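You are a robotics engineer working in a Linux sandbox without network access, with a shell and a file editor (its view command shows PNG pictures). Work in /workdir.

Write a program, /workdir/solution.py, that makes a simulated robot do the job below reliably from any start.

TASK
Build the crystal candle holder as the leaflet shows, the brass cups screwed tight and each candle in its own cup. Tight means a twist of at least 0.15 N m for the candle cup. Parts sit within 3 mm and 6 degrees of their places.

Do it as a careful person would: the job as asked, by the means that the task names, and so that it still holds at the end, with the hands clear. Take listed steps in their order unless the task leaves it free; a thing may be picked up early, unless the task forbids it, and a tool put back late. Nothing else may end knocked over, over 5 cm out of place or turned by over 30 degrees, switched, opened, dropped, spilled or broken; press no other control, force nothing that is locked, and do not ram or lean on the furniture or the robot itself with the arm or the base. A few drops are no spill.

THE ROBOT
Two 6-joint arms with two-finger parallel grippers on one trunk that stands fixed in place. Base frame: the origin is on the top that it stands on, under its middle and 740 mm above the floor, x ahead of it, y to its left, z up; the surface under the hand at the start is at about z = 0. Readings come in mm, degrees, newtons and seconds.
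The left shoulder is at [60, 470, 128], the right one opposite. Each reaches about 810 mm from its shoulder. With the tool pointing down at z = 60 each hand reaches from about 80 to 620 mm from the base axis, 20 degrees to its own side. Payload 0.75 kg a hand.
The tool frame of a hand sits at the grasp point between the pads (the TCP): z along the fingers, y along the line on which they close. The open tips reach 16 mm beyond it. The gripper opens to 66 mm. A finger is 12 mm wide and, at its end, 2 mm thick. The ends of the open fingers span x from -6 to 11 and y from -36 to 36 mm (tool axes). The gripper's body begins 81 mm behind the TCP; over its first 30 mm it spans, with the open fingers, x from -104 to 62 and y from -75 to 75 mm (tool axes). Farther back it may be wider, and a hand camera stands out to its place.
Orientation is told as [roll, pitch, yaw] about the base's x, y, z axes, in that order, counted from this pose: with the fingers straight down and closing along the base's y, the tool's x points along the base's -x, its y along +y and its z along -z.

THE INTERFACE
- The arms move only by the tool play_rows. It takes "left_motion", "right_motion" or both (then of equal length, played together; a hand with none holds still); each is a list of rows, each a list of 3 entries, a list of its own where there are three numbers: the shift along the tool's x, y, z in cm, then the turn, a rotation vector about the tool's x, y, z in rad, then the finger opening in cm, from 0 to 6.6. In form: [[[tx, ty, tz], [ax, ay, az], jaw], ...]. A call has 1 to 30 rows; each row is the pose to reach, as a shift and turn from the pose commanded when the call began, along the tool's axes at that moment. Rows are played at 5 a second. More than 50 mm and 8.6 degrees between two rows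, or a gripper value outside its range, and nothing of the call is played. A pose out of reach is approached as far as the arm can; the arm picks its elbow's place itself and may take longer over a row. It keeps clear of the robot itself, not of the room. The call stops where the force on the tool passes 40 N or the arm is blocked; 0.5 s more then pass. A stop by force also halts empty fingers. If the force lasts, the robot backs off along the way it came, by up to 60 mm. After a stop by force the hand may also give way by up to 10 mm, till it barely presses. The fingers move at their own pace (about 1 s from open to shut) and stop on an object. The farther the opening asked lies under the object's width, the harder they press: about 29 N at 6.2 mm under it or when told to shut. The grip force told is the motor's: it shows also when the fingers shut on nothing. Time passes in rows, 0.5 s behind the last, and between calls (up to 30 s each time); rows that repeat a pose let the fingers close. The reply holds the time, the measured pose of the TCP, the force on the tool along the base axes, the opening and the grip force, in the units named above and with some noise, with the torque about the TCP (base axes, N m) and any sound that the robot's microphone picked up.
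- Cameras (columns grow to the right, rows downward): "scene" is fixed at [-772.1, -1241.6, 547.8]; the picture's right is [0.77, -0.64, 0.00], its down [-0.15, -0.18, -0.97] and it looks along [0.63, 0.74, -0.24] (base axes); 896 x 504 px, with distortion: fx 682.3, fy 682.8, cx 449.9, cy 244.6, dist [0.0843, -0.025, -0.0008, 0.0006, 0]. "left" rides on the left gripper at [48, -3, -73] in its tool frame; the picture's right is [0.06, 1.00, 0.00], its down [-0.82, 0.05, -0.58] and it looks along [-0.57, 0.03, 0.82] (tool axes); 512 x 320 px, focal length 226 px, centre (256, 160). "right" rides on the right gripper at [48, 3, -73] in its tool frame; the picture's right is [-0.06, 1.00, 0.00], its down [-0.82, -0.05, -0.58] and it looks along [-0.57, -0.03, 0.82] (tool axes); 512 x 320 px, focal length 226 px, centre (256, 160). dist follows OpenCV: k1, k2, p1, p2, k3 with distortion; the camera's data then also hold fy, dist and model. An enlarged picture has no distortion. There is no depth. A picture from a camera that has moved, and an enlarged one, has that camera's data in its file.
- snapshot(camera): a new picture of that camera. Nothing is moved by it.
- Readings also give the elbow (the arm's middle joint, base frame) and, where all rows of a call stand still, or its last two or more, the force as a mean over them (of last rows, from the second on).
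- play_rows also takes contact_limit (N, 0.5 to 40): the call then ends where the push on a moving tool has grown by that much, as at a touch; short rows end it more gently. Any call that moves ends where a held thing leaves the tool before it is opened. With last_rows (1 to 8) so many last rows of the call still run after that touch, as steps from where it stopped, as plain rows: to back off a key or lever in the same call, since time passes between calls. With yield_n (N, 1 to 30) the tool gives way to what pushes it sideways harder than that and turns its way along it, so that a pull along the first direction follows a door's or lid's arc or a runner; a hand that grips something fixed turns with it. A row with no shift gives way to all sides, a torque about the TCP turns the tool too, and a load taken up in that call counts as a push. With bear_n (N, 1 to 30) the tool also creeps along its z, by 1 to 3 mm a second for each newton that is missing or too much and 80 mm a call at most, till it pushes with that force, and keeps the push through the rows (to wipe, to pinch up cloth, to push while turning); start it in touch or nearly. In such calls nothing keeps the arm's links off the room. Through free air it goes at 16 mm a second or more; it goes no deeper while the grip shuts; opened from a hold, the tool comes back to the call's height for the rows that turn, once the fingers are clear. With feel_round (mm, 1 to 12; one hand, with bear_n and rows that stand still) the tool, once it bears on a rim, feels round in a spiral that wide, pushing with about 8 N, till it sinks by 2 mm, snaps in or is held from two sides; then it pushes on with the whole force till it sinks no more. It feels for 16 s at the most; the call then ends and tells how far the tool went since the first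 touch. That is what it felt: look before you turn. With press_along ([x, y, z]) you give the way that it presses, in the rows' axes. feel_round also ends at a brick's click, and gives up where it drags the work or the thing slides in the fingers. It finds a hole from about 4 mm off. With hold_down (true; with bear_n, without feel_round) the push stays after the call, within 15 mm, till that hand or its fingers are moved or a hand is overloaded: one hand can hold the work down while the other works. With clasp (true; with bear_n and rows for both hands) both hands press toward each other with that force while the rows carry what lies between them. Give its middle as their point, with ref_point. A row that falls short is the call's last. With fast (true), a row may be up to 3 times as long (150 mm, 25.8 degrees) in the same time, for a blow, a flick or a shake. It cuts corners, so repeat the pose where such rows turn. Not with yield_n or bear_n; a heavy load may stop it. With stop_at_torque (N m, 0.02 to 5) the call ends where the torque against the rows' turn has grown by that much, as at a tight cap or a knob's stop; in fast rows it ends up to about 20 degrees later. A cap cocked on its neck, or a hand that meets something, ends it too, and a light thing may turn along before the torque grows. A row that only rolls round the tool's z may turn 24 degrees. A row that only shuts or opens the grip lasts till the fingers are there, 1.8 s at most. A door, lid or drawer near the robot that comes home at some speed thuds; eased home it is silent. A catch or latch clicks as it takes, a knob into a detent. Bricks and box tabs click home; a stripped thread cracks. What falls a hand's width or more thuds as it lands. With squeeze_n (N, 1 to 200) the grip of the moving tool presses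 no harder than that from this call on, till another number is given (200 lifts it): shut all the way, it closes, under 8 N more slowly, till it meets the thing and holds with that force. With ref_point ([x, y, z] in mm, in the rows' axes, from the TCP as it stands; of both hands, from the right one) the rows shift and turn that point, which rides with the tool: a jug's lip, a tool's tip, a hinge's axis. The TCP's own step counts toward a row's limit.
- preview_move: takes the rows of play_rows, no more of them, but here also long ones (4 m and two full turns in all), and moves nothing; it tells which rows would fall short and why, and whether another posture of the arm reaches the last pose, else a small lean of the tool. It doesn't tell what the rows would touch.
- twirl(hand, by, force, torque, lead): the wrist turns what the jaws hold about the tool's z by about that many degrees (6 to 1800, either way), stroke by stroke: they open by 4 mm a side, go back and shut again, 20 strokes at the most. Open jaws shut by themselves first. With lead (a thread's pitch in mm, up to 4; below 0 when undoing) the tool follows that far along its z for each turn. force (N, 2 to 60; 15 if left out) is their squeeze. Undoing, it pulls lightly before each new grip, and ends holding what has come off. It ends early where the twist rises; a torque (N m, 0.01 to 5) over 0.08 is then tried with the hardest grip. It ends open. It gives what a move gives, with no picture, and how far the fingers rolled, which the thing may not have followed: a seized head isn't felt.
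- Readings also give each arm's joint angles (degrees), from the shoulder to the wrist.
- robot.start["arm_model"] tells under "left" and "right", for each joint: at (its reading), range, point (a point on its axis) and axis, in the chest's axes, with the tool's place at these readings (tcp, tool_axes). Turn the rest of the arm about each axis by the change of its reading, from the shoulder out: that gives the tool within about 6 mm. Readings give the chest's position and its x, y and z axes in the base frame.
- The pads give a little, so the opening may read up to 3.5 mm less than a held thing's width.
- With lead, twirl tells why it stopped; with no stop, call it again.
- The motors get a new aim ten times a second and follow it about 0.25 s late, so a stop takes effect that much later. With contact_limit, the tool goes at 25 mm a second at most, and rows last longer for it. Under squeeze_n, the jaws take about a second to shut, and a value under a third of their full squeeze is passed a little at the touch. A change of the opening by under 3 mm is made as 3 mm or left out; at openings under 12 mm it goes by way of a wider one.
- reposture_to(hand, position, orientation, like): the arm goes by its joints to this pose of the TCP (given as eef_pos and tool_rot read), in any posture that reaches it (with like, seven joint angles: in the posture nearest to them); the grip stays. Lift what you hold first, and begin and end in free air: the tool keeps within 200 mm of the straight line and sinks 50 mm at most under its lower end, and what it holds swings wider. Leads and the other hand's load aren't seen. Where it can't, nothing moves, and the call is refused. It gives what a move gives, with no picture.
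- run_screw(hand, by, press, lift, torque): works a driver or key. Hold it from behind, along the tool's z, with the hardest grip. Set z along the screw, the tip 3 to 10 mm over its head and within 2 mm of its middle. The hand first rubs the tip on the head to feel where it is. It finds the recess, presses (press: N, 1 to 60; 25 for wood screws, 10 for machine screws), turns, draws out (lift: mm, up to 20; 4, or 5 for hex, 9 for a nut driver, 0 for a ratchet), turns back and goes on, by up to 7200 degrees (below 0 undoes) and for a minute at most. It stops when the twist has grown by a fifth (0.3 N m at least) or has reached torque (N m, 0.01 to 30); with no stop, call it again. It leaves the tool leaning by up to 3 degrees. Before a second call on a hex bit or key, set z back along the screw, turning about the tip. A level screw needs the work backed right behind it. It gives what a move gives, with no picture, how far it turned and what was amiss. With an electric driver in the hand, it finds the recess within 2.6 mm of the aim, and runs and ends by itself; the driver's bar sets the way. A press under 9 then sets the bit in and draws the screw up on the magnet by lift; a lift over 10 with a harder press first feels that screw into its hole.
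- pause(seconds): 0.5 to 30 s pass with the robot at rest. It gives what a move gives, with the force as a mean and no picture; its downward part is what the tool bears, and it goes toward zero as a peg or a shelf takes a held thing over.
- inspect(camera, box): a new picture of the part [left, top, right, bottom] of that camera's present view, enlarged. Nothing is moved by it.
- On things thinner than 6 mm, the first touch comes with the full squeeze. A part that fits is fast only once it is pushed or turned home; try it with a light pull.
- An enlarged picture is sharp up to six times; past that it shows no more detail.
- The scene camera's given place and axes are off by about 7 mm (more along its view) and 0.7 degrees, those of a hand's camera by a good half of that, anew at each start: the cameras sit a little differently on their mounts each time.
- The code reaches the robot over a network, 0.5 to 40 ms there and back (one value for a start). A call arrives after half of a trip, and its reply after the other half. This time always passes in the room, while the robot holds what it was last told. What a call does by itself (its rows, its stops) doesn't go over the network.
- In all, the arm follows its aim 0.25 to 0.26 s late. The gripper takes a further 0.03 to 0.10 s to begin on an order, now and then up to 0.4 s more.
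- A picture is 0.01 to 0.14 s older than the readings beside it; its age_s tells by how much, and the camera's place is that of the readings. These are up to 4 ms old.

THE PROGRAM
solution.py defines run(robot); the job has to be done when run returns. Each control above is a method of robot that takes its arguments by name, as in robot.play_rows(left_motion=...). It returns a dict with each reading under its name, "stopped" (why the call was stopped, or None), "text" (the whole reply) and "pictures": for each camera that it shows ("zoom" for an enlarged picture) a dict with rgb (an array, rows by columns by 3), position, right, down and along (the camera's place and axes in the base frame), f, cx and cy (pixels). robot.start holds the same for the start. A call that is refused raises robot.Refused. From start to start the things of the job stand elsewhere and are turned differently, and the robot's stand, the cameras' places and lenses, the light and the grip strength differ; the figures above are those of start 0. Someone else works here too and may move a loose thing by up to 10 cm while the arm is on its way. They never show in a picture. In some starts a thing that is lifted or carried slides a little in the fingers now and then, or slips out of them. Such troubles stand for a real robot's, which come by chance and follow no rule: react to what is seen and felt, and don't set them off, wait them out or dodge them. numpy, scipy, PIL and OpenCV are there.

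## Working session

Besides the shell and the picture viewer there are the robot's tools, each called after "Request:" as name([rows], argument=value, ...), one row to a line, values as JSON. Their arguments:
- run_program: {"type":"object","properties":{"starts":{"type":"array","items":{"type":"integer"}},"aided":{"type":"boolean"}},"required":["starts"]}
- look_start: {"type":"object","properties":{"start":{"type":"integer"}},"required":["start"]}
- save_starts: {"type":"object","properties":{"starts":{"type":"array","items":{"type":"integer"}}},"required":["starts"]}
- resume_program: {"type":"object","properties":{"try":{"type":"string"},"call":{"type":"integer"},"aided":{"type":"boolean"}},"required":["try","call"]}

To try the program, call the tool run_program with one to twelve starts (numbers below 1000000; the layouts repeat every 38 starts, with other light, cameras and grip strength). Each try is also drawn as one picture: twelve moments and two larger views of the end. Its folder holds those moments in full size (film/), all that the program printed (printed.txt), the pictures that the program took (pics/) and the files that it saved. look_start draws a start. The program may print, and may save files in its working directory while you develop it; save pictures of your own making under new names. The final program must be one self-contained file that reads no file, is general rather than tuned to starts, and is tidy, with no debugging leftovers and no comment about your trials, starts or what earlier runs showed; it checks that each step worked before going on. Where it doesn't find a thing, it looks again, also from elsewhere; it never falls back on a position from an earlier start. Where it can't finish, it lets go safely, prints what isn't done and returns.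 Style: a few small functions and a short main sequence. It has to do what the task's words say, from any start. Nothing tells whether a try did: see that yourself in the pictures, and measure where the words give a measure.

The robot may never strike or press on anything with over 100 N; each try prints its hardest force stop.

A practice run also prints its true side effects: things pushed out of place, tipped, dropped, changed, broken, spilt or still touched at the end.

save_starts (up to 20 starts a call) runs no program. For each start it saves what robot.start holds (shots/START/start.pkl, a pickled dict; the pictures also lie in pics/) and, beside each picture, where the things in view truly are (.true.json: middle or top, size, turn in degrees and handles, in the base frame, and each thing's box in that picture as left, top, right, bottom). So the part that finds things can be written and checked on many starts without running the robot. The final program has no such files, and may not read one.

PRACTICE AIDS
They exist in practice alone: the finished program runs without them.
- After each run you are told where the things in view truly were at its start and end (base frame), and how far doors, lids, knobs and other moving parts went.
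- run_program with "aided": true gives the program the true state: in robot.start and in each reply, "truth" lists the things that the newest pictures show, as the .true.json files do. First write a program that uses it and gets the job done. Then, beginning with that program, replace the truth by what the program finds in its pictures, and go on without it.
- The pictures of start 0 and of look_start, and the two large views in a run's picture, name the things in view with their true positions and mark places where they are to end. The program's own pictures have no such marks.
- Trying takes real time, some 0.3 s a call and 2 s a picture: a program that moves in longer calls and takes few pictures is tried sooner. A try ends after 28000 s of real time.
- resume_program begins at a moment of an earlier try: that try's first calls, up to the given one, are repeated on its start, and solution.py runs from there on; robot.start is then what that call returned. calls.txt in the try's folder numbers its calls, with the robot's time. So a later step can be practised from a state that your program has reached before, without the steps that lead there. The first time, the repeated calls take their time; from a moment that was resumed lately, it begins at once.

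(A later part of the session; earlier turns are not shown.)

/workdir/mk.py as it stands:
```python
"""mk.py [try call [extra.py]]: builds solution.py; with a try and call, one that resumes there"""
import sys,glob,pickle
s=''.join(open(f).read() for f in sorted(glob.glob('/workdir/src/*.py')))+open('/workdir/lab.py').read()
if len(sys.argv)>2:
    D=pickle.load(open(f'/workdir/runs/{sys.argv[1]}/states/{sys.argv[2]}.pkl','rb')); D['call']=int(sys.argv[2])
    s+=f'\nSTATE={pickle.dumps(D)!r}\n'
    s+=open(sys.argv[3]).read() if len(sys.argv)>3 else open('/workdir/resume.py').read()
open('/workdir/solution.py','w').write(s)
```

```bash
cd /workdir && cat src/f_find.py src/g_bench.py
```

```text
# ---------------------------------------------------------------- finding things

CELL = 2.0
PLAN = np.stack(np.meshgrid(np.arange(-110, 700, CELL), np.arange(-420, 540, CELL), indexing="ij"), axis=-1)
COLLAR_TOP, ROD_PITCH, RACK_FLOOR, RACK_PITCH = 42.5, 100.0, 14.0, 45.0
SLIDING = np.r_[freedom([3, 3, 0.5]), [[0, 0, 0, 0, 0, 0.01]]]


def plan_points(z):
    return np.dstack([PLAN, np.broadcast_to(z, PLAN.shape[:2])])


def overlooks(picture, points):
    """Which of the points the picture shows from above, rather than from the side."""
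    return picture.shows(points) & (unit(picture.eye - points)[..., 2] > 0.65)


def showing(pictures, point):
    return [picture for picture in pictures if overlooks(picture, np.array([point]))[0]]


def find_mat(pictures):
    """Two opposite corners of the mat."""
    points, votes = plan_points(MAT_TOP), 0
    for picture in pictures:
        pixels = picture.project(points).astype(np.float32)
        on_mat = cv2.remap(mat_colour(picture.rgb).astype(np.uint8), pixels, None, cv2.INTER_NEAREST)
        votes = votes + overlooks(picture, points) * np.where(on_mat, 2, -1)
    mask = ndimage.binary_opening(votes > 0, iterations=2)
    if mask.sum() < 5000:
        raise Trouble("the mat is not to be seen")
    rows, columns = [np.nonzero(size > 0.3 * size.max())[0][[0, -1]] for size in (mask.sum(1), mask.sum(0))]
    return PLAN[rows, columns]


def search(parts, pictures, reach, step=2.0):
    """Shift the parts over the bench, by up to `reach`, to where they match the pictures best."""
    line = np.arange(-reach, reach + 0.1, step)
    steps = np.array([[x, y, 0, 0, 0, 0] for x in line for y in line])
    scores = agreement(parts, pictures, steps, 0.7 * step).reshape(len(line), -1)
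    scores -= np.maximum(*(np.quantile(scores, 0.25, axis, keepdims=True) for axis in (0, 1)))  # long straight edges
    return [Part(part.shape, part.centre + steps[scores.argmax(), :3], part.axis, scores.max()) for part in parts]


def sweep(parts, pictures, mat, name):
    """Search the whole mat for a group of parts that is given round the origin."""
    tiles = itertools.product(np.arange(mat[0, 0] + 50, mat[1, 0], 60), np.arange(mat[0, 1] + 90, mat[1, 1] - 60, 60))
    finds = [search([part.moved(frame([x, y, 0])) for part in parts], showing(pictures, [x, y, 60]), 30, 3)
             for x, y in tiles]
    finds = [fit(found, pictures, SLIDING) for found in sorted(finds, key=lambda found: -found[0].score)[:3]]
    best = max(finds, key=lambda found: sum(part.score for part in found))
    if np.mean([part.score for part in best]) < 0.18:
        raise Trouble(f"the {name} are not to be seen")
    return best


def find_rods(pictures, mat):
    """The three rods, each placed by its tip."""
    feet = COLLAR_TOP * UP + ROD_PITCH * np.array([Y, 0 * Y, -Y])
    parts = [Part(rod, foot - rod.bottom * UP) for rod, foot in zip(RODS.values(), feet)]
    return dict(zip(RODS, sweep(parts + [Part(COLLAR, foot) for foot in feet], pictures, mat, "rods")))


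def find_slots(pictures, mat):
    """The three candles as they stand in their rack."""
    row = [Part(CANDLE, [0, n * RACK_PITCH, RACK_FLOOR - CANDLE.bottom]) for n in (-1, 0, 1)]
    return sweep(row, pictures, mat, "candles")


def redness(candle, pictures):
    """How much redder than green the candle is, where the pictures are not overexposed."""
    ratios = []
    for picture in pictures:
        sideways = unit(np.cross(candle.axis, picture.eye - candle.centre))
        points = np.array([candle.centre + up * candle.axis + out * sideways for up in range(0, 38, 3) for out in range(-6, 7, 3)])
        u, v = picture.project(points[picture.shows(points)]).astype(int).T
        ratios += [(r + 1.0) / (g + 1.0) for r, g, b in picture.rgb[v, u] if max(r, g, b) < 245]
    return np.median(ratios or [1.0])


def align(arms, pictures):
    """The grid leaves each arm's place open by whole squares; the holder, which both see, settles that."""
    mat = find_mat(pictures)
    left, right = (find_rods([p for p in pictures if p.side == arm.side], mat)["tall"].centre[:2] for arm in arms)
    arms[1].error[6:8] += GRID * np.round((left - right) / GRID)
    common = (arms[0].error[6:8] + arms[1].error[6:8]) / 2
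    for arm in arms:
        arm.error[6:8] -= common
        for picture in pictures:
            if picture.side == arm.side:
                picture.place(arm)


def plan_edges(pictures, heights):
    """The edges that the pictures show at these heights, in the plan: real along x and y, imaginary askew."""
    points, field, count = plan_points(heights), 0, 0
    for picture in pictures:
        seen, pixels = overlooks(picture, points), picture.project(points)
        along_x = unit(picture.project(points + X) - pixels) @ [1, 1j]
        edges = picture.edges_at(pixels, picture.f / (picture.eye[2] - 20))
        field, count = field + seen * edges * np.conj(along_x) ** 2, count + seen
    return field / np.sqrt(count * (count + 1.0) + 1e-6)


def roundness(edges, radius):
    """For each cell of the plan, how much the edges circle round it at about this radius."""
    offset = CELL * (np.arange(-18, 19)[:, None] - 1j * np.arange(-18, 19))
    band = np.exp(-((np.abs(offset) - radius) / 2.5) ** 2)
    return cv2.filter2D(edges, -1, 2 * band * np.sin(2 * np.angle(offset)) / band.sum())


def brassy(redder, yellower, brighter):
    return np.clip(yellower, 0, 0.5)


def waxy(redder, yellower, brighter):
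    return (np.hypot(redder, yellower) > 0.1) & (redder + yellower > -0.45) & (yellower < 0.15) & (brighter > -0.3)


def papery(redder, yellower, brighter):
    return (redder + yellower < -0.15) & (brighter > -0.1)


def tinted(pictures, heights, tint, blur):
    """For each cell of the plan, a tint that the pictures show at these heights, judged against the bench's wood."""
    points, total, count = plan_points(heights), np.zeros(heights.shape), 0
    for picture in pictures:
        seen, pixels = overlooks(picture, points), picture.project(points).astype(np.float32)
        r, g, b = cv2.split(np.log(cv2.remap(cv2.blur(picture.rgb, (5, 5)), pixels, None, cv2.INTER_LINEAR) + 15.0))
        wood = seen & (r > g + 0.05)
        if wood.sum() > 500:
            total, count = total + seen * tint(*(c - np.median(c[wood]) for c in (r - g, g - b, g))), count + seen
    return cv2.GaussianBlur(total / np.maximum(count, 1), (0, 0), blur / CELL)


def find_leaflet(pictures, holder):
    """The pose of the middle of the lower edge of the leaflet, which leans behind the holder."""
    paper = tinted(pictures, np.zeros(PLAN.shape[:2]), papery, 2)
    strips = np.array([[[x, y, 0] for x in xs for y in range(-205, 206, 5)] for xs in ((4, 10), (-4, -10))])

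    def contrast(T):
        cells = (apply(T, strips)[..., :2] - PLAN[0, 0]) / CELL
        return ndimage.map_coordinates(paper, np.moveaxis(cells, -1, 0), order=1).mean(1) @ [1, -1]

    places = itertools.product(range(96, 156, 4), range(-120, 121, 6), rad(np.arange(-6, 7, 1.5)))
    return max((frame(holder * [1, 1, 0] + [x, y, 0], turn(yaw * UP)) for x, y, yaw in places), key=contrast)


def peaks(strength, least):
    """The places in the plan where the strength peaks, strongest first."""
    peak = (strength == ndimage.maximum_filter(strength, 15)) & (strength > least)
    return PLAN[peak][np.argsort(-strength[peak])]


def level(mat, place):
    return MAT_TOP * np.all((place > mat[0]) & (place < mat[1]), axis=-1)


def resting(shape, place, ground, azimuth=0.0, tilt=0.0):
    """The shape as it stands on the ground with its axis leaning so."""
    r, z = shape.outline.T
    height = np.max(r * np.sin(tilt) - z * np.cos(tilt))
    if shape is BALL and np.cos(tilt) * shape.radius < shape.top:
        height = shape.radius
    return Part(shape, np.r_[place, ground + height], turn(azimuth * UP) @ turn(tilt * Y) @ UP)


def ways_to_lie(shape, place, mat):
    """Upright, on its side, or leaning off the mat's edge."""
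    ways = [(ground, 0, 0) for ground in {level(mat, place + step) for step in (-14, 0, 14)}]
    lying = {BALL: itertools.chain(itertools.product(range(0, 360, 40), [55]), itertools.product(range(0, 180, 30), [90])),
             SPOOL: itertools.product(range(0, 180, 15), [90]), CUP: itertools.product(range(0, 360, 15), [90]),
             CANDLE: itertools.product(range(0, 360, 8), [90])}
    ways += [(level(mat, place), *way) for way in lying.get(shape, ())]
    for azimuth, outward in zip((0, 90, 180, 270), (X, Y, -X, -Y)):
        if shape is not BALL and level(mat, place - shape.radius * outward[:2]) > level(mat, place + shape.radius * outward[:2]):
            ways += [(0, azimuth, tilt) for tilt in (14, 26, 38)]
    return [resting(shape, place, ground, *rad(angles)) for ground, *angles in ways]


def refit(part, pictures, shift):
    """Fit a part that lies on the bench, leaving it only the freedom that it has there."""
    if part.axis[2] == 1:
        spread = freedom([shift, shift, 0.3])
    elif abs(part.axis[2]) < 1e-6 and part.shape is not BALL:
        spread = np.r_[freedom([shift, shift, 0.3]), [[0, 0, 0, 0, 0, 0.12]]]
    else:
        spread = freedom([shift, shift, 2.5 if part.axis[2] > 0.75 else 0.3], 0.15, part.axis)
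    return fit_part(part, pictures, spread)


def merit(part):
    return part.score + 0.02 * (part.axis[2] == 1)


def examine(shapes, place, mat, pictures, reach=16, step=2.0):
    """The part that best explains what the pictures show near this place."""
    rough = [search([way], pictures, reach, step)[0] for shape in shapes for way in ways_to_lie(shape, place, mat)]
    rough = sorted(rough, key=merit, reverse=True)
    return max((refit(part, pictures, 1.5) for part in rough[:4 if rough[0].score > 0.08 else 1]), key=merit)


def find_loose(pictures, mat, vacant):
    """All balls, spools, dishes and cups that seem to lie in the vacant cells of the plan."""
    def at(place, shapes):
        views = showing(pictures, [*place, 20])
        part = examine(shapes, place, mat, views)
        part.score *= len(views) / (len(views) + 0.5)
        return part

    ground = level(mat, PLAN)
    cups = [at(place, [CUP]) for place in peaks(tinted(pictures, ground + 17, brassy, 6) * vacant, 0.16)[:6]]
    high, low = (plan_edges(pictures, ground + height).imag for height in (19, 14))  # the grid and the grain run square
    strength = np.max([1.3 * roundness(high, 22.5), roundness(high, 16), roundness(low, 13)], axis=0)
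    others = [at(place, [BALL, SPOOL, DISH]) for place in peaks(strength * vacant, 0.06)[:32]]
    parts = []
    for part in sorted(cups + others, key=lambda part: -part.score * (2 if part.shape is CUP else 1)):
        if all(norm(part.centre - p.centre) > 0.8 * (part.shape.radius + p.shape.radius) for p in parts):
            parts.append(part)
    return [part for part in parts if part.score > 0.08]


def find_stray_candles(pictures, mat, vacant):
    """What seem to be candles lying or standing in the vacant cells of the plan, likeliest first."""
    blobs, _ = ndimage.label((tinted(pictures, level(mat, PLAN) + 12, waxy, 4) > 0.55) & vacant)
    places = [PLAN[blobs == blob].mean(0) for blob, size in enumerate(np.bincount(blobs.ravel())) if 15 < size < 800]
    candles = [examine([CANDLE], place, mat, showing(pictures, [*place, 20]), reach=20) for place in places]
    return sorted((candle for candle in candles if candle.score > 0.42), key=lambda candle: -candle.score)


# ---------------------------------------------------------------- what is where

STOCK = {BALL: 6, SPOOL: 3, DISH: 3, CUP: 3, CANDLE: 3}
COLOURS = dict(medium="green", tall="cream", short="pink")  # from the least red to the reddest
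THREAD = 3.5  # how far above its seat a cup rests before it is screwed


class Bench:
    """The things on the bench, as far as the pictures have shown them."""

    def __init__(self, pictures):
        self.mat = find_mat(pictures)
        self.rods = find_rods(pictures, self.mat)
        self.origin = self.rods["tall"].centre.copy()
        self.slots, self.leaflet = find_slots(pictures, self.mat), find_leaflet(pictures, self.origin)
        self.stacks = {name: [] for name in self.rods}
        self.seen, self.candles, self.empty, self.setbacks = [], {}, [], 0
        self.take_stock(pictures)

    def holder(self):
        """The rods, their collars and all that has been put on them."""
        rods = list(self.rods.values())
        return rods + [Part(COLLAR, [*rod.centre[:2], COLLAR_TOP]) for rod in rods] + sum(self.stacks.values(), [])

    def follow_holder(self, pictures):
        """Find the holder again, which may have been pushed."""
        parts, pivot = self.holder(), self.rods["tall"].centre
        turns = [frame(pivot - R @ pivot, R) for R in map(turn, np.outer(rad(np.arange(-15, 16, 3)), UP))]
        finds = [search([part.moved(T) for part in parts], pictures, 40, 2.5) for T in turns]
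        for part, found in zip(parts, fit(max(finds, key=lambda found: found[0].score), pictures, SLIDING)):
            part.centre[:2] = found.centre[:2]

    def take_stock(self, pictures):
        """Find the parts that are still loose; candles get their names by the order of their colours."""
        vacant = distances(plan_points(22.0), self.furniture()) > 10
        self.seen = [part for part in find_loose(pictures, self.mat, vacant)
                     if distances(part.centre, self.furniture()) > part.shape.radius - 3]
        self.seen.sort(key=lambda part: -part.score * 0.6 ** sum(norm(part.centre - place) < 20 for place in self.empty))
        colours = [colour for rod, colour in COLOURS.items() if CANDLE not in (part.shape for part in self.stacks[rod])]
        candles = [candle for candle in (refit(slot, pictures, 2) for slot in self.slots) if candle.score > 0.18]
        if len(candles) < len(colours):
            candles += find_stray_candles(pictures, self.mat, vacant)
        candles = sorted(candles[:len(colours)], key=lambda candle: redness(candle, pictures))
        self.candles = dict(zip(colours if len(candles) == len(colours) else itertools.count(), candles))

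    def loose(self, shape):
        """The likeliest of the parts seen, as many as there are left of their kind."""
        used = sum(part.shape is shape for stack in self.stacks.values() for part in stack)
        return [part for part in self.seen if part.shape is shape][:STOCK[shape] - used]

    def lying_about(self):
        return [part for shape in STOCK for part in self.loose(shape)] + list(self.candles.values())

    def parts_for(self, shape, rod):
        if shape is CANDLE:
            return [candle for colour, candle in self.candles.items() if colour == COLOURS[rod]]
        return self.loose(shape)

    def furniture(self):
        """The base, the rack, the leaflet, the window, the wall, the bench's edge, and the robot's mast and feet."""
        x, y, _ = self.origin
        medium, tall, short = (rod.centre * [1, 1, 0] for rod in self.rods.values())
        blocks = [block(tall, [0, 102, 29], 48, swing(Y, medium - short)), block([*self.slots[1].centre[:2], 0], [23, 73, 38]),
                  block(apply(self.leaflet, [80, 0, 128]), [10, 216, 155], R=self.leaflet[:3, :3] @ turn(rad(30) * Y)),
                  block(apply(self.leaflet, [135, 0, 0]), [60, 214, 130], R=self.leaflet[:3, :3]), box([x + 310, -900, 0], [1500, 900, 900]),
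                  box([-900, y + 575, 0], [1500, 900, 900]), box([-900, -900, 0], [x - 440, 900, 22]),
                  block([-5, 0, 0], [0, 0, 600], 50)]
        for x, y, _ in SHOULDER.values():
            blocks += [block([x, y, 0], [0, 0, 28], 105), block([x, y, 0], [0, 0, 175], 58),
                       block([x - 110, y, 0], [70, 75, 90])]
        return blocks

    def ground(self):
        return [box([-900, -900, -100], [1500, 900, 0]), box([*self.mat[0], -100], [*self.mat[1], MAT_TOP])]

    def obstacles(self, arm, without=None):
        parts = self.lying_about() + self.holder()
        other_arm = block(-SHOULDER[arm.side] * Y, [600, 120, 600])
        return self.furniture() + self.ground() + [other_arm] + [envelope(p) for p in parts if p is not without]

    def seat(self, shape, rod, raised=0.0):
        """Where the next part on this rod belongs."""
        rise = {BALL: 38, SPOOL: 14, DISH: 8, CUP: 15}
        floor = COLLAR_TOP + sum(rise[part.shape] for part in self.stacks[rod])
        return Part(shape, [*self.rods[rod].centre[:2], floor - shape.bottom + raised])

    def rod_under(self, goal):
        return next((name for name, rod in self.rods.items() if norm(rod.centre[:2] - goal.centre[:2]) < 10), None)

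    def entry(self, goal):
        """How far above its goal a part meets the rod's tip or the cup's rim."""
        rod = self.rod_under(goal)
        if rod is None:
            return 0.0
        return self.rods[rod].centre[2] + 25.5 * (goal.shape is CANDLE) - goal.centre[2] - goal.shape.bottom

    def free_spots(self, shape, tilt=0):
        """The shape, standing or tilted, at places with room round them; first those that both arms reach."""
        places = PLAN[::5, ::5].reshape(-1, 2)
        places = places[np.all([level(self.mat, places + step) == level(self.mat, places) for step in (-35, 35)], 0)]
        things = self.furniture() + [envelope(part) for part in self.lying_about()]
        room = distances(np.c_[places, np.full(len(places), 20.0)], things) - max(shape.radius, shape.top)
        far = np.max([norm(places - shoulder[:2], axis=1) for shoulder in SHOULDER.values()], axis=0)
        spots = []
        for i in np.argsort(far - 3 * np.minimum(room, 60) + 2 * np.maximum(0, 160 - norm(places, axis=1))):
            if room[i] > 20 and places[i, 0] > 60 and all(norm(places[i] - spot) > 45 for spot in spots):
                spots.append(places[i])
        azimuths = rad(np.arange(0, 360, 60) if tilt else [0])
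        return [resting(shape, spot, level(self.mat, spot), azimuth, rad(tilt)) for spot in spots for azimuth in azimuths]

    def add(self, part, rod):
        """Note a part, meant for this rod, that has been put down on the bench."""
        if part.shape is CANDLE:
            self.candles[COLOURS[rod]] = part
        else:
            self.seen.insert(0, part)

    def replace(self, old, new):
        """Note that a part has turned up elsewhere, or (None) that it is no longer loose."""
        self.seen = [new if part is old else part for part in self.seen if new or part is not old]
        self.candles = {colour: new if candle is old else candle for colour, candle in self.candles.items()
                        if new or candle is not old}
```

```bash
cd /workdir && cat src/h_plan.py lab.py
```

```text
# ---------------------------------------------------------------- choosing how to hold a part

# A grip: a height on the part's axis, that point's x and z in the tool's axes, and the angle between axis and tool.
# Grips at a slant let a rod pass the gripper's body, give more reach, and stand a lying part up.
SLANTS = (0, 15, -15, 25, -30, 35, 45, 55)
SHALLOW = [(np.clip(slant / 8, 0, 4.5), min(11, 8.5 + abs(slant) / 10), slant) for slant in SLANTS]
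STEEP = [(0, 10.5, 45), (0, 10.5, 55), (4.5, 11, -45), (4.5, 11, -55), (0, 10, 75), (2, 9.5, -75)]
CROSSWISE = [(2, 9.5, slant) for slant in (90, -90, 105, -105)]
GRIPS = {BALL: [(0, 0, 6, slant) for slant in SLANTS], SPOOL: [(4, *grip) for grip in SHALLOW + STEEP[2:]],
         DISH: [(4.2, *grip) for grip in SHALLOW],
         CUP: [(7, 0, 7, slant) for slant in SLANTS] + [(7, *grip) for grip in STEEP[2:] + CROSSWISE],
         CANDLE: [(22, 0, 4, slant) for slant in SLANTS[:6]] + [(5, *grip) for grip in STEEP + CROSSWISE]}
AZIMUTHS = rad(np.arange(0, 360, 15))
LOOK_BACK, LIFT, HOVER, RETREAT = 65.0, 35.0, 15.0, 45.0


def backed(T, distance):
    return shifted(T, -distance * T[:3, 2])


def opening(shape):
    return min(OPEN, 2 * shape.radius + 14)


def lean(axis):
    return turn(np.arctan2(axis[1], axis[0]) * UP) @ turn(angle(axis, UP) * Y)


def grasp_pose(part, grip, azimuth):
    height, x, z, slant = grip
    R = lean(part.axis) @ turn(azimuth * UP) @ turn(-rad(slant) * Y) @ DOWN
    return frame(part.centre + height * part.axis - R @ [x, 0, z], R)


def ease(arm, poses, jaw, blocks):
    """How comfortably the arm takes these poses: up to 1, and 0 where it cannot."""
    way = np.array([arm.joints(T) for T in poses])
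    slack = joint_room(way).min()
    if slack < 3 or np.abs(np.diff(way, axis=0)).max() > 1:
        return 0.0
    tips, rest = (room.min() for room in clearances(arm, way, hand_spheres(jaw), blocks))
    if tips < 1 or rest < 3:
        return 0.0
    return min(1, slack / 20) * min(1, 0.3 + rest / 22) * min(1, 0.6 + tips / 15)


def near(blocks, point):
    """The blocks that matter for work at this point: those close by, and the tall ones."""
    return [b for b in blocks if distances(point, [b]) < 200 or b[2] + b[5] > 80]


def holding(held, goal, azimuth):
    """The tool pose that has the held part (given in the tool's axes) at the goal."""
    R = lean(goal.axis) @ turn(azimuth * UP) @ swing(DOWN @ held.axis, UP) @ DOWN
    return frame(goal.centre - R @ held.centre, R)


def ways_to_take(bench, arm, part, grip):
    """The tool poses in which the arm can take the part with this grip, each with its ease."""
    blocks, ways = near(bench.obstacles(arm, without=part), part.centre), []
    sides = [part, Part(part.shape, part.centre, -part.axis)] if part.shape in SYMMETRIC else [part]
    for T in (grasp_pose(side, grip, azimuth) for side in sides if side.axis[2] > -0.7 for azimuth in AZIMUTHS):
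        if T[2, 2] < -0.5:
            poses = [backed(T, LOOK_BACK), backed(T, 30), backed(T, 12), T, shifted(T, LIFT * UP)]
            ways.append((ease(arm, poses, opening(part.shape), blocks), T))
    return [way for way in ways if way[0] > 0]


def way_to_put(bench, arm, held, goal):
    """The ease and the azimuth of the best way to bring the held part down to its goal."""
    blocks, ways = near(bench.obstacles(arm), goal.centre), [(0.0, 0.0)]
    for azimuth in AZIMUTHS:
        T = holding(held, goal, azimuth)
        if T[2, 2] > -0.15:
            continue
        poses = [arm.eased(shifted(T, (bench.entry(goal) + HOVER) * UP))]
        poses += [shifted(T, up * UP) for up in np.linspace(bench.entry(goal) + 2, 0, 4)]
        poses += [arm.eased(backed(T, distance)) for distance in (20, RETREAT)]
        ways.append((ease(arm, poses, opening(goal.shape), blocks), azimuth))
    return max(ways)


Plan = collections.namedtuple("Plan", "ease arm part pose goal")


def plans(bench, arms, parts, goal):
    """Ways to bring one of the parts to the goal in one go, easiest first; after a setback, in a looser order."""
    found = []
    for arm, grip in itertools.product(arms, GRIPS[goal.shape]):
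        held = goal.moved(inverse(grasp_pose(goal, grip, 0)))
        put_ease = way_to_put(bench, arm, held, goal)[0] * (1 - 0.002 * abs(grip[3] - 10)) * (0.6 if goal.axis[2] > 0.5 and abs(grip[3]) > 60 else 1)
        for part in parts if put_ease > 0 else ():
            whim = np.random.uniform(max(0.5, 1 - 0.2 * bench.setbacks), 1)
            found += [Plan(put_ease * take_ease * whim, arm, part, T, goal)
                      for take_ease, T in ways_to_take(bench, arm, part, grip)]
    return sorted(found, key=lambda plan: -plan.ease)


def detours(bench, arms, parts, goal):
    """Ways to put one of the parts on a free spot, upright or lying, from which it can be brought to the goal."""
    found, spots = [], bench.free_spots(goal.shape)[:12]
    if any(part.axis[2] < 0.5 for part in parts):
        spots += bench.free_spots(goal.shape, tilt=90)[:24]
    for spot in spots if parts else ():
        onward = plans(bench, arms, [spot], goal)
        if onward:
            first = plans(bench, arms, parts, spot)
            found += [plan._replace(ease=plan.ease * onward[0].ease) for plan in first]
            if first and first[0].ease * onward[0].ease > 0.6:
                break
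    return sorted(found, key=lambda plan: -plan.ease)


def candidates(bench, arms, parts, goal):
    """Plans in the order in which they are tried, each with the room that it is to leave to the arm's own base."""
    direct = plans(bench, arms, parts, goal)
    easy = [plan for plan in direct if plan.ease > 0.3][:30]
    yield from ((plan, 12) for plan in easy)
    others = detours(bench, arms, parts, goal)[:60] + [plan for plan in direct if plan.ease <= 0.3][:30]
    yield from ((plan, 12) for plan in others)
    yield from ((plan, 0) for plan in easy + others)


def way_to_screw(bench, arm, cup):
    """The ease of working on the cup from above, the pose in which strokes begin, and their angle."""
    q = arm.joints(arm.eased(frame(cup.centre + 16 * UP, DOWN), bend=32))
    circle = [np.r_[q[:5], wrist] for wrist in rad(np.arange(-115, 116, 5))]
    tips, rest = clearances(arm, circle, hand_spheres(opening(CUP)), near(bench.obstacles(arm), cup.centre))
    runs, _ = ndimage.label((tips > 1) & (rest > 9))
    if not runs.any() or joint_room(circle[0]) < 3:
        return 0.0, None, 0.0
    longest = np.nonzero(runs == np.bincount(runs)[1:].argmax() + 1)[0]
    T, stroke = arm.pose_at(circle[longest[0]]), circle[longest[-1]][5] - circle[longest[0]][5]
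    return min(stroke, 2) * min(1, joint_room(circle[0]) / 25) / (1 + 20 * angle(T[:3, 2], -UP)), T, stroke


import pickle,time,os,glob
np.set_printoptions(precision=2,suppress=True,linewidth=200)
def dump(name,obj):
    def conv(o):
        if isinstance(o,Picture): return dict(PIC={k:(cv2.imencode('.png',v)[1] if k in('rgb','seamless') else v) for k,v in o.__dict__.items() if k not in('clear','edges')})
        if isinstance(o,Part): return dict(PART=(o.shape.name,o.centre,o.axis,o.score))
        if isinstance(o,(list,tuple)): return [conv(x) for x in o]
        if isinstance(o,dict): return {k:conv(v) for k,v in o.items()}
        return o
    pickle.dump(conv(obj),open(name,'wb'))
NC=[0]; T0=time.time(); LOOKS=[]
def log(*a): open('log.txt','a').write(' '.join(map(str,a))+'\n')
def pp(p): return f'{p.shape.name} {p.centre.round(1)} ax {p.axis} s {p.score:.2f}'
class Counting:
    def __init__(s,r): s.r=r; s.start=r.start; s.Refused=r.Refused
    def __getattr__(s,n):
        def f(**k):
            NC[0]+=1; r=getattr(s.r,n)(**k)
            if n=='preview_move' and 'every row' not in r['text']: log('    preview',r['text'][:230].replace('\n',' '))
            return r
        return f
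_call=Arm.call
def logged(self,name,**k):
    if 'feel_round' in k: log('FEEL')
    r=_call(self,name,**k); rows=k.get(self.side+'_motion',[])
    extra=[l for l in self.reading['text'].splitlines() if not l.startswith(('left_','right_','chest','time_s')) and 'joints allow' not in l]
    log(f"    #{NC[0]} t{self.reading['time_s']:.0f} {self.side[0]} {name} { {a:b for a,b in k.items() if 'motion' not in a and name!='reposture_to'} or ''} r{len(rows)} p{self.pose()[:3,3].round(1)} q{np.degrees(self.read_joints()).round()} F{self.get('contact_force')} M{self.get('wrist_torque')} w{self.width()} {extra or ''}")
    return r
Arm.call=logged
def wrap(name,before=None,after=None):
    f=globals()[name]
    def g(*a,**k):
        if before: before(*a,**k)
        try: r=f(*a,**k)
        except Trouble as t:
            log(f'  !! {name}: {t}'); raise
        if after: after(r,*a,**k)
        return r
    globals()[name]=g
_look_at=Arm.look_at
def look_at(self,*a):
    p=_look_at(self,*a); p.n=NC[0]; LOOKS[:]=[p]; return p
Arm.look_at=look_at
def keep(tag,pics,**k):
    os.makedirs('looks',exist_ok=True); dump(f'looks/{pics[-1].n:04d}_{tag}.pkl',dict(pics=pics,**k))
def _bench(self,pictures,init=Bench.__init__):
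    init(self,pictures); log('leaflet',self.leaflet[:3,3]-self.origin,np.degrees(rotvec(self.leaflet[:3,:3]))[2]); log('rods',[r.centre for r in self.rods.values()],'candles',{k:c.centre for k,c in self.candles.items()})
Bench.__init__=_bench
wrap('calibrate',before=lambda arm,pics:dump(f'views_{arm.side}.pkl',pics) if 0 else log('marks',sum(len(grid_marks(p)) for p in pics)))
wrap('align',before=lambda arms,pics:dump('survey.pkl',dict(V={a.side:[p for p in pics if p.side==a.side] for a in arms},err={a.side:a.error for a in arms})),after=lambda r,arms,pics:log('errors',[a.error.round(5).tolist() for a in arms]))
wrap('calibrate',after=lambda r,*a:log('calibrate',round(r,3)))
def save_state(bench,arms,shape,*r):
    log('STEP',shape.name,*r,f'call {NC[0]} real {time.time()-T0:.0f}')
    os.makedirs('states',exist_ok=True)
    dump(f'states/{NC[0]}.pkl',dict(bench=bench.__dict__,arms=[{k:v for k,v in a.__dict__.items() if k!='robot'} for a in arms],step=(shape.name,)+r))
wrap('assemble',before=save_state)
wrap('choose',after=lambda r,*a:log(f'  plan {r[0].ease:.2f} {r[0].arm.side} {pp(r[0].part)} slant {np.degrees(angle(-r[0].pose[:3,2],r[0].part.axis)):.0f} -> {r[0].goal.centre.round(1)}'))
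wrap('locate',before=lambda b,p,pics:keep('locate',pics,part=p,mat=b.mat),after=lambda r,b,p,pics:log(f'  locate {pp(r)} moved {r.centre-p.centre}'))
H=[0]
def _hand(r,arm):
    h,r=H[0],arm.held; keep('hand',LOOKS,held=h,out=r); log(f'  in hand {pp(r)} moved {r.centre-h.centre} {np.degrees(np.cross(h.axis,r.axis))} world {pp(r.moved(arm.pose()))}')
wrap('look_in_hand',before=lambda arm:H.__setitem__(0,arm.held),after=_hand)
def _seat(g,pics,*a,**k):
    r=fit_part(g,pics,freedom(1,.02) if g.shape is CANDLE else freedom([1,1,2],.03)); log(f'  seat {pp(r)} off {r.centre-g.centre}')
    if len(pics)==1: keep('seat',pics,goal=g,out=r)
wrap('seated',before=_seat)
wrap('tighten',after=lambda r,*a:log('  tighten',r))
wrap('screw',before=lambda b,arms,rod:log('  screw',[(a.side,round(w[0],2),np.degrees(w[2]).round(),w[1] is not None and np.degrees(a.joints(w[1])).round()) for a in arms for w in [way_to_screw(b,a,b.stacks[rod][-1])]]))
for _n in('take','put','choose'): wrap(_n)
wrap('recover',before=lambda *a:log('RECOVER'))
_fh=Bench.follow_holder
def follow_holder(self,p):
    _fh(self,p); log('  holder',[r.centre for r in self.rods.values()])
Bench.follow_holder=follow_holder
_stock=Bench.take_stock
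def take_stock(self,pics):
    dump(f'stock{NC[0]}.pkl',dict(pics=pics,bench=self.__dict__)) if NC[0]>170 and len(glob.glob('stock*'))<3 else 0
    _stock(self,pics)
    for s in STOCK:
        for p in self.loose(s): log('  stock',pp(p))
    for k,p in self.candles.items(): log('  stock',k,pp(p))
Bench.take_stock=take_stock
_follow=Arm.follow; CTRL=[]
def follow(self,way,*a,**k):
    _follow(self,way,*a,**k); e=(self.pose()-self.pose_at(way[-1]))[:3,3]
    log(f'          err {e.round(1)} trim {np.degrees(self.trim)}')
    if 0: open('ctrl.txt','a').write(repr([self.side,self.joints().tolist(),solve(self.side,self.aim).tolist(),self.heading.tolist(),list(map(float,way[-1])),self.held.shape.name if self.held else ''])+'\n')
Arm.follow=follow
_run=run
def run(robot): _run(Counting(robot))
def restore(robot,path):
    S={s.name:s for s in STOCK}
    def conv(o):
        if isinstance(o,dict) and 'PART' in o:
            n,c,ax,sc=o['PART']; return Part(S[n] if n in S else min(RODS.values(),key=lambda r:abs(COLLAR_TOP-r.bottom-c[2])),c,ax,sc)
        if isinstance(o,list): return [conv(x) for x in o]
        if isinstance(o,dict): return {k:conv(v) for k,v in o.items()}
        return o
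    D=conv(pickle.loads(path)); robot=Counting(robot); NC[0]=D.get('call',0)
    bench=Bench.__new__(Bench); bench.__dict__.update(D['bench'])
    arms=[Arm(robot,s) for s in SHOULDER]
    for a,d in zip(arms,D['arms']): a.__dict__.update(d)
    if not hasattr(bench,'slots'): bench.slots=[Part(CANDLE,bench.rack+n*45*Y) for n in(-1,0,1)]; bench.empty=[]
    bench.setbacks=0
    if not hasattr(bench,'leaflet'): bench.leaflet=frame(bench.rods['tall'].centre*[1,1,0]+[122,8,0])
    if not hasattr(bench,'origin'): bench.origin=bench.rods['tall'].centre.copy()
    return bench,arms
```

```bash
cd /workdir && cat src/i_work.py
```

```text
# ---------------------------------------------------------------- handling the parts

class Replan(Trouble):
    """A part lies otherwise than was thought."""


def travel(bench, arm, goal):
    """Go to these joint readings, clear of everything."""
    for route in itertools.islice(routes(arm, goal, hand_spheres(arm.jaw, arm.held), bench.obstacles(arm)), 12):
        if arm.may_go(spaced(route)):
            return arm.follow(route[1:])
    raise Trouble(f"the {arm.side} arm has no free way")


def park(bench, arms, but=None):
    for arm in arms:
        if arm is not but and np.abs(arm.joints() - PARKED).max() > rad(3):
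            travel(bench, arm, PARKED)


def choose(bench, arms, parts, goal):
    """A plan that the robot accepts, with the route to its first look."""
    for plan, margin in candidates(bench, arms, parts, goal):
        arm = plan.arm
        park(bench, arms, but=arm)
        arm.jaw, look = opening(goal.shape), backed(plan.pose, LOOK_BACK)
        T = shifted(plan.pose, margin * unit((SHOULDER[arm.side] - plan.part.centre) * [1, 1, 0]))
        for route in itertools.islice(routes(arm, arm.joints(look), hand_spheres(OPEN), bench.obstacles(arm)), 1):
            if arm.may_go(spaced(route), arm.line(look, T) + arm.line(T, shifted(T, (LIFT + 10) * UP))):
                return plan, route
    raise Trouble(f"no {goal.shape.name} is within reach")


def holds(arm):
    return arm.held is not None and -7 < arm.width() - 2 * arm.held.shape.radius < 2.5


def locate(bench, part, pictures):
    """The part as these close pictures show it."""
    seen = refit(part, pictures, 2)
    if part.shape is not CANDLE or part.axis[2] < 1:
        seen = max(seen, examine([part.shape], part.centre[:2], bench.mat, pictures, reach=10, step=0.7), key=merit)
    if fit_part(seen, pictures[-1:], freedom(1.5)).score < 0.18:
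        bench.empty.append(part.centre)
        raise Trouble(f"a {part.shape.name} is not where it was seen")
    bench.replace(part, seen)
    alike = abs(seen.axis @ part.axis) if part.shape in SYMMETRIC else seen.axis @ part.axis
    if norm(seen.centre - part.centre) > 6 or alike < np.cos(rad(12)):
        raise Replan
    return seen


def take(bench, plan, route):
    """Look at the part on the way in, grip it and lift it."""
    arm, part, T, pictures = plan.arm, plan.part, plan.pose, []
    arm.follow(route[1:])
    for back in (LOOK_BACK, 25):
        arm.settle(backed(T, back), within=4, step=15)
        pictures.append(arm.look_at(part.centre, max(part.shape.radius + 20, part.shape.top + 8)))
        seen = locate(bench, part, pictures)
        R = swing(part.axis * np.sign(part.axis @ seen.axis), seen.axis)
        T, part = frame(seen.centre + R @ (T[:3, 3] - part.centre), R @ T[:3, :3]), seen
    arm.settle(T, within=1.0)
    arm.set_jaw(0, squeeze_n=200)
    arm.held = part.moved(inverse(arm.pose()))
    arm.held.centre[1] = 0
    if part.shape in SYMMETRIC and arm.held.axis[2] > 0:
        arm.held.axis = -arm.held.axis
    if not holds(arm):
        raise Trouble(f"the {arm.side} hand has missed the {part.shape.name}")
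    bench.replace(part, None)
    arm.straight(shifted(T, LIFT * UP), step=10)


def look_in_hand(arm):
    """Note where the part now sits between the fingers, in which it may have slid or turned."""
    if not holds(arm):
        raise Trouble(f"the {arm.side} hand has lost its part")
    shape = arm.held.shape
    picture = arm.look_at(apply(arm.pose(), arm.held.centre), max(shape.radius, shape.top) + 15)
    picture.clear = picture.seamless > 0
    R, expected = picture.tool[:3, :3].T, arm.held.moved(picture.tool)
    spread = np.block([[R * [[2], [0.5], [2]], np.zeros((3, 3))], [np.zeros((2, 3)), R[:2] * [[0.015], [0.05]]]])

    def best_of(*offsets):
        guesses = [arm.held.nudged([x, 0, z, 0, tilt, 0]).moved(picture.tool) for x, z, tilt in itertools.product(*offsets)]
        return max((fit([guess], [picture], spread, outermost if shape is BALL else agreement)[0] for guess in guesses), key=worth)

    def worth(part):
        return part.score - 0.006 * norm(part.centre - expected.centre) - 0.2 * angle(part.axis, expected.axis)

    best = best_of((-4, 0, 4), (-4, 0, 4), (-0.2, 0, 0.2))
    if best.score < 0.36 or norm(best.centre - expected.centre) > 4:
        best = max(best, best_of(range(-12, 13, 4), range(-8, 21, 4), (-0.4, -0.2, 0, 0.2, 0.4)), key=worth)
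    arm.held = best.moved(inverse(picture.tool))


def back_away(arm):
    """Draw the open hand back along its fingers."""
    clear = arm.eased(backed(arm.pose(), RETREAT))
    arm.straight(clear, step=10)
    if gap(arm.pose(), clear)[0] > 20:
        raise Trouble(f"the {arm.side} hand has not come clear")


def let_go(arm, shape):
    arm.set_jaw(opening(shape))
    arm.held = None
    back_away(arm)


def seated(goal, pictures, within=2.5):
    """The part as the pictures show it at its goal, or None if it is not there."""
    if goal.shape is CANDLE:
        seen, within = fit_part(goal, pictures, freedom(1, 0.02)), 6
    else:
        seen = fit_part(goal, pictures, freedom([1, 1, 2], 0.03))
    off = seen.centre - goal.centre
    plain = seen.score > (0.25 if len(pictures) == 1 else 0.19)
    return seen if plain and norm(off[:2]) < 4.5 and abs(off[2]) < within else None


def check_seat(arm, goal, within=2.5):
    seen = seated(goal, [arm.look_at(goal.centre, max(goal.shape.radius, goal.shape.top) + 15)], within)
    if seen is None:
        raise Trouble(f"the {goal.shape.name} is not in its place")
    return seen


def offset(arm, goal):
    """How far beside and how far above its goal the held part is."""
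    off = apply(arm.pose(), arm.held.centre) - goal.centre
    return norm(off[:2]), off[2]


def above(arm, goal, azimuth, height):
    """The tool pose that has the held part at this height above its goal."""
    return shifted(holding(arm.held, goal, azimuth), height * UP)


def line_up(bench, arm, goal):
    """Bring the held part just over the rod's tip, the cup or the free spot. Returns the hand's azimuth."""
    entry = bench.entry(goal)
    for _ in range(3):
        comfort, azimuth = way_to_put(bench, arm, arm.held, goal)
        if not comfort:
            break
        hover = arm.eased(above(arm, goal, azimuth, entry + HOVER))
        travel(bench, arm, arm.joints(hover))
        look_in_hand(arm)
        if gap(hover, arm.eased(above(arm, goal, azimuth, entry + HOVER)))[1] < rad(6):
            arm.settle(arm.eased(above(arm, goal, azimuth, entry + 7)), within=1.5, step=4)
            arm.settle(above(arm, goal, azimuth, entry + 2), within=0.8, step=3)
            return azimuth
    raise Trouble(f"the {goal.shape.name} sits badly in the hand")


def thread(arm, goal, azimuth, entry):
    """Start the held part onto its rod or into its cup; where it meets a rim, feel for the hole."""
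    deepest = min(8, entry + 1)
    for depth in (1, 4, deepest):
        arm.straight(above(arm, goal, azimuth, entry - depth), step=2)
    if offset(arm, goal)[1] > entry - deepest / 2:
        arm.call("play_rows", **arm.rows([arm.aim]), bear_n=4, feel_round=5, press_along=(-UP @ arm.aim[:3, :3]).tolist())
        arm.anchor()
    beside, height = offset(arm, goal)
    if beside > 5 or height > entry - deepest / 2 or not holds(arm):
        raise Trouble(f"the {goal.shape.name} does not go on")


def put(bench, arm, goal):
    """Bring the held part down to its goal (on a rod, in a cup or on the bench) and let go."""
    azimuth = line_up(bench, arm, goal)
    if bench.entry(goal):
        thread(arm, goal, azimuth, bench.entry(goal))
    down = shifted(arm.pose(), -(offset(arm, goal)[1] + 1) * UP)
    for _ in range(4):
        arm.straight(down, step=7)
        if offset(arm, goal)[1] < 1:
            break
    if offset(arm, goal)[0] > 7:
        raise Trouble(f"the {goal.shape.name} has come down beside its place")
    let_go(arm, goal.shape)


def bring(bench, arms, goal, rod):
    """Bring a part to the goal, by way of a free spot where it cannot be done in one go."""
    for _ in range(5):
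        plan, route = choose(bench, arms, bench.parts_for(goal.shape, rod), goal)
        try:
            take(bench, plan, route)
        except Replan:
            continue
        put(bench, plan.arm, plan.goal)
        seen = check_seat(plan.arm, plan.goal)
        if plan.goal is goal:
            return
        bench.add(seen, rod)
    raise Trouble(f"no {goal.shape.name} could be taken")


# ---------------------------------------------------------------- screwing the cups

SEATED, TIGHT = 0.12, 0.27  # N m; the latter as read, with the wrist's own friction in it


def grip_cup(arm, T, squeeze):
    arm.follow([arm.joints(T)])
    arm.settle(T, within=1.2, step=4)
    arm.set_jaw(0, squeeze_n=squeeze)
    if abs(arm.width() - 2 * CUP.radius) > 3:
        raise Trouble("the fingers have missed the cup")
    return arm.pose()


def strays(arm, start):
    """Fingers that slip on a seated cup roll the hand off to the side."""
    return norm((arm.pose() - start)[:2, 3]) > 4


def run_down(arm, T, stroke):
    """Turn the cup clockwise with a light grip, stroke by stroke, until it meets its seat."""
    for _ in range(int(rad(1500) / stroke)):
        start = grip_cup(arm, T, squeeze=16)
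        met = arm.roll(stroke, sink=5.0, stop_at_torque=SEATED) or strays(arm, start)
        arm.set_jaw(opening(CUP))
        if met:
            return


def tighten(arm, T):
    """Turn the cup in small steps with the full grip. Tells whether the twist has risen to tight."""
    start = grip_cup(arm, T, squeeze=200)
    for _ in range(14):
        arm.roll(rad(3))
        twist = arm.get("wrist_torque")[2]
        if twist > TIGHT or strays(arm, start):
            break
    arm.set_jaw(opening(CUP))
    return twist > TIGHT


def screw(bench, arms, rod):
    """Screw the cup that rests on this rod down and tight."""
    cup = bench.stacks[rod][-1]
    (comfort, T, stroke), arm = max(((way_to_screw(bench, arm, cup), arm) for arm in arms), key=lambda way: way[0][0])
    if not comfort:
        raise Trouble(f"no hand can turn the {rod} cup")
    park(bench, arms, but=arm)
    arm.jaw, lookout = opening(CUP), arm.joints(arm.eased(backed(T, 32)))
    travel(bench, arm, lookout)
    T = shifted(T, (check_seat(arm, cup, within=6).centre - cup.centre) * [1, 1, 0])
    arm.settle(arm.eased(backed(T, 24)), within=2)
    for _ in range(5):
        run_down(arm, T, stroke)
        if tighten(arm, T @ frame(0, turn(max(0, stroke / 2 - rad(15)) * UP))):
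            let_go(arm, CUP)
            arm.follow([lookout])
            return check_seat(arm, cup)
    let_go(arm, CUP)
    raise Trouble(f"the {rod} cup does not get tight")


# ---------------------------------------------------------------- looking over the bench, and mishaps

def survey(arm, postures, go, scatter):
    """Pictures from these postures high over the bench; with a scatter, from other places each time."""
    views = []
    for posture in postures:
        try:
            go(np.minimum(rad(posture + np.random.uniform(-scatter, scatter, 6) * [1, 0.3, 0.3, 1, 1, 3]), HIGHEST - 0.1))
            views.append(arm.look_around())
        except Trouble as trouble:
            print(trouble)
    go(PARKED)
    return views


def get_to_know(arms):
    """Raise the hands, calibrate the arms and find everything on the bench."""
    for arm in arms:
        arm.anchor()
        arm.follow([arm.joints() + rad([0, -25, 25, 0, 0, 0]) * (arm.joints()[2] < rad(50))])
        arm.straight(shifted(arm.pose(), UP * max(0, 280 - arm.pose()[2, 3])))
        arm.follow([PARKED])
    for scatter in (0, 3, 3):
        try:
            views = [survey(arm, SURVEY[arm.side], lambda q: arm.follow([q]), scatter) for arm in arms]
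            for arm, pictures in zip(arms, views):
                calibrate(arm, pictures)
            align(arms, sum(views, []))
            return Bench(sum(views, []))
        except Trouble as trouble:
            print(trouble)
    raise Trouble("the things on the bench could not be found")


def set_aside(bench, arm, rod):
    """Lift the held part off the rod that it may be on, and put it on a free spot, as upright as can be."""
    rise = bench.entry(arm.held.moved(arm.pose())) + HOVER
    with contextlib.suppress(Trouble):
        arm.straight(arm.eased(shifted(arm.pose(), max(rise, 0) * UP)), step=7)
    look_in_hand(arm)
    for tilt in (0, 20, 90, 45):
        for spot in bench.free_spots(arm.held.shape, tilt)[:40]:
            if way_to_put(bench, arm, arm.held, spot)[0] > 0.2:
                put(bench, arm, spot)
                return bench.add(spot, rod)
    raise Trouble(f"there is no place to put the {arm.held.shape.name} down")


def recover(bench, arms, rod):
    """Empty the hands and look over the bench again. Returns the new pictures."""
    for _ in range(3):
        try:
            for arm in arms:
                arm.anchor()
                if holds(arm):
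                    set_aside(bench, arm, rod)
                elif arm.jaw == 0:
                    let_go(arm, arm.held.shape if arm.held else CUP)
                elif distances(arm.pose()[:3, 3], bench.obstacles(arm)) < 15:
                    back_away(arm)
            park(bench, arms)
            pictures = sum((survey(arm, SURVEY[arm.side] + [HOLDER_VIEW[arm.side]], functools.partial(travel, bench, arm), 6)
                            for arm in arms), [])
            bench.follow_holder(pictures)
            return pictures
        except Trouble as trouble:
            print(trouble)
    raise Trouble("the hands could not be cleared")


def give_up(bench, arms):
    """Lower what a hand still holds until it rests on something, let go, and take the hands away."""
    for arm in arms:
        with contextlib.suppress(Trouble):
            if holds(arm):
                arm.straight(shifted(arm.pose(), -apply(arm.pose(), arm.held.centre)[2] * UP), step=8, contact_limit=10)
        with contextlib.suppress(Trouble):
            if arm.jaw == 0:
                let_go(arm, BALL)
            park(bench, [arm])


# ---------------------------------------------------------------- the job

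STEPS = [(BALL, "tall"), (BALL, "medium"), (BALL, "short"), (SPOOL, "tall"), (SPOOL, "medium"), (BALL, "tall"),
         (BALL, "medium"), (SPOOL, "tall"), (BALL, "tall"), (DISH, "tall"), (DISH, "medium"), (DISH, "short"),
         (CUP, "short"), (CUP, "medium"), (CUP, "tall"), (CANDLE, "short"), (CANDLE, "medium"), (CANDLE, "tall")]


def assemble(bench, arms, shape, rod):
    """Put the next part on this rod, and screw it tight if it is a cup."""
    stack, below, loose = bench.stacks[rod], list(bench.stacks[rod]), THREAD * (shape is CUP)
    for bench.setbacks in range(6):
        try:
            for arm in arms:
                arm.anchor()
            if stack == below:
                bring(bench, arms, bench.seat(shape, rod, raised=loose), rod)
                stack.append(bench.seat(shape, rod))
            if shape is CUP:
                screw(bench, arms, rod)
            return
        except Trouble as trouble:
            print(trouble)
        pictures = recover(bench, arms, rod)
        stack[:] = below
        if seated(bench.seat(shape, rod, raised=loose / 2), pictures, within=2.5 + loose / 2):
            stack.append(bench.seat(shape, rod))
        bench.take_stock(pictures)
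    raise Trouble(f"the {shape.name} could not be put on the {rod} rod")


def remaining(stacks):
    """The steps that are still to be done."""
    return [(shape, rod) for n, (shape, rod) in enumerate(STEPS) if sum(r == rod for _, r in STEPS[:n]) >= len(stacks[rod])]


def check_candles(bench, arms):
    """Look over the finished holder, and note a candle that has not stayed in its cup."""
    pictures = recover(bench, arms, None)
    for stack in bench.stacks.values():
        if not seated(stack[-1], pictures):
            stack.pop()
            bench.take_stock(pictures)


def run(robot):
    arms, bench = [Arm(robot, side) for side in SHOULDER], None
    try:
        bench = get_to_know(arms)
        for _ in range(3):
            for shape, rod in remaining(bench.stacks):
                assemble(bench, arms, shape, rod)
            check_candles(bench, arms)
            if not remaining(bench.stacks):
                return
    except Trouble as trouble:
        print(trouble)
    if bench:
        give_up(bench, arms)
    print("Not done:", ", ".join(f"{shape.name} on the {rod} rod" for shape, rod in (remaining(bench.stacks) if bench else STEPS)))
```

```bash
cd /workdir && cp src/d_shape.py d_exp.py && cp /tmp/d_old.py src/d_shape.py && cp -r src src_bak037 && python mk.py && python -c "import ast;ast.parse(open('solution.py').read())"
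```

```text
(no output)
```

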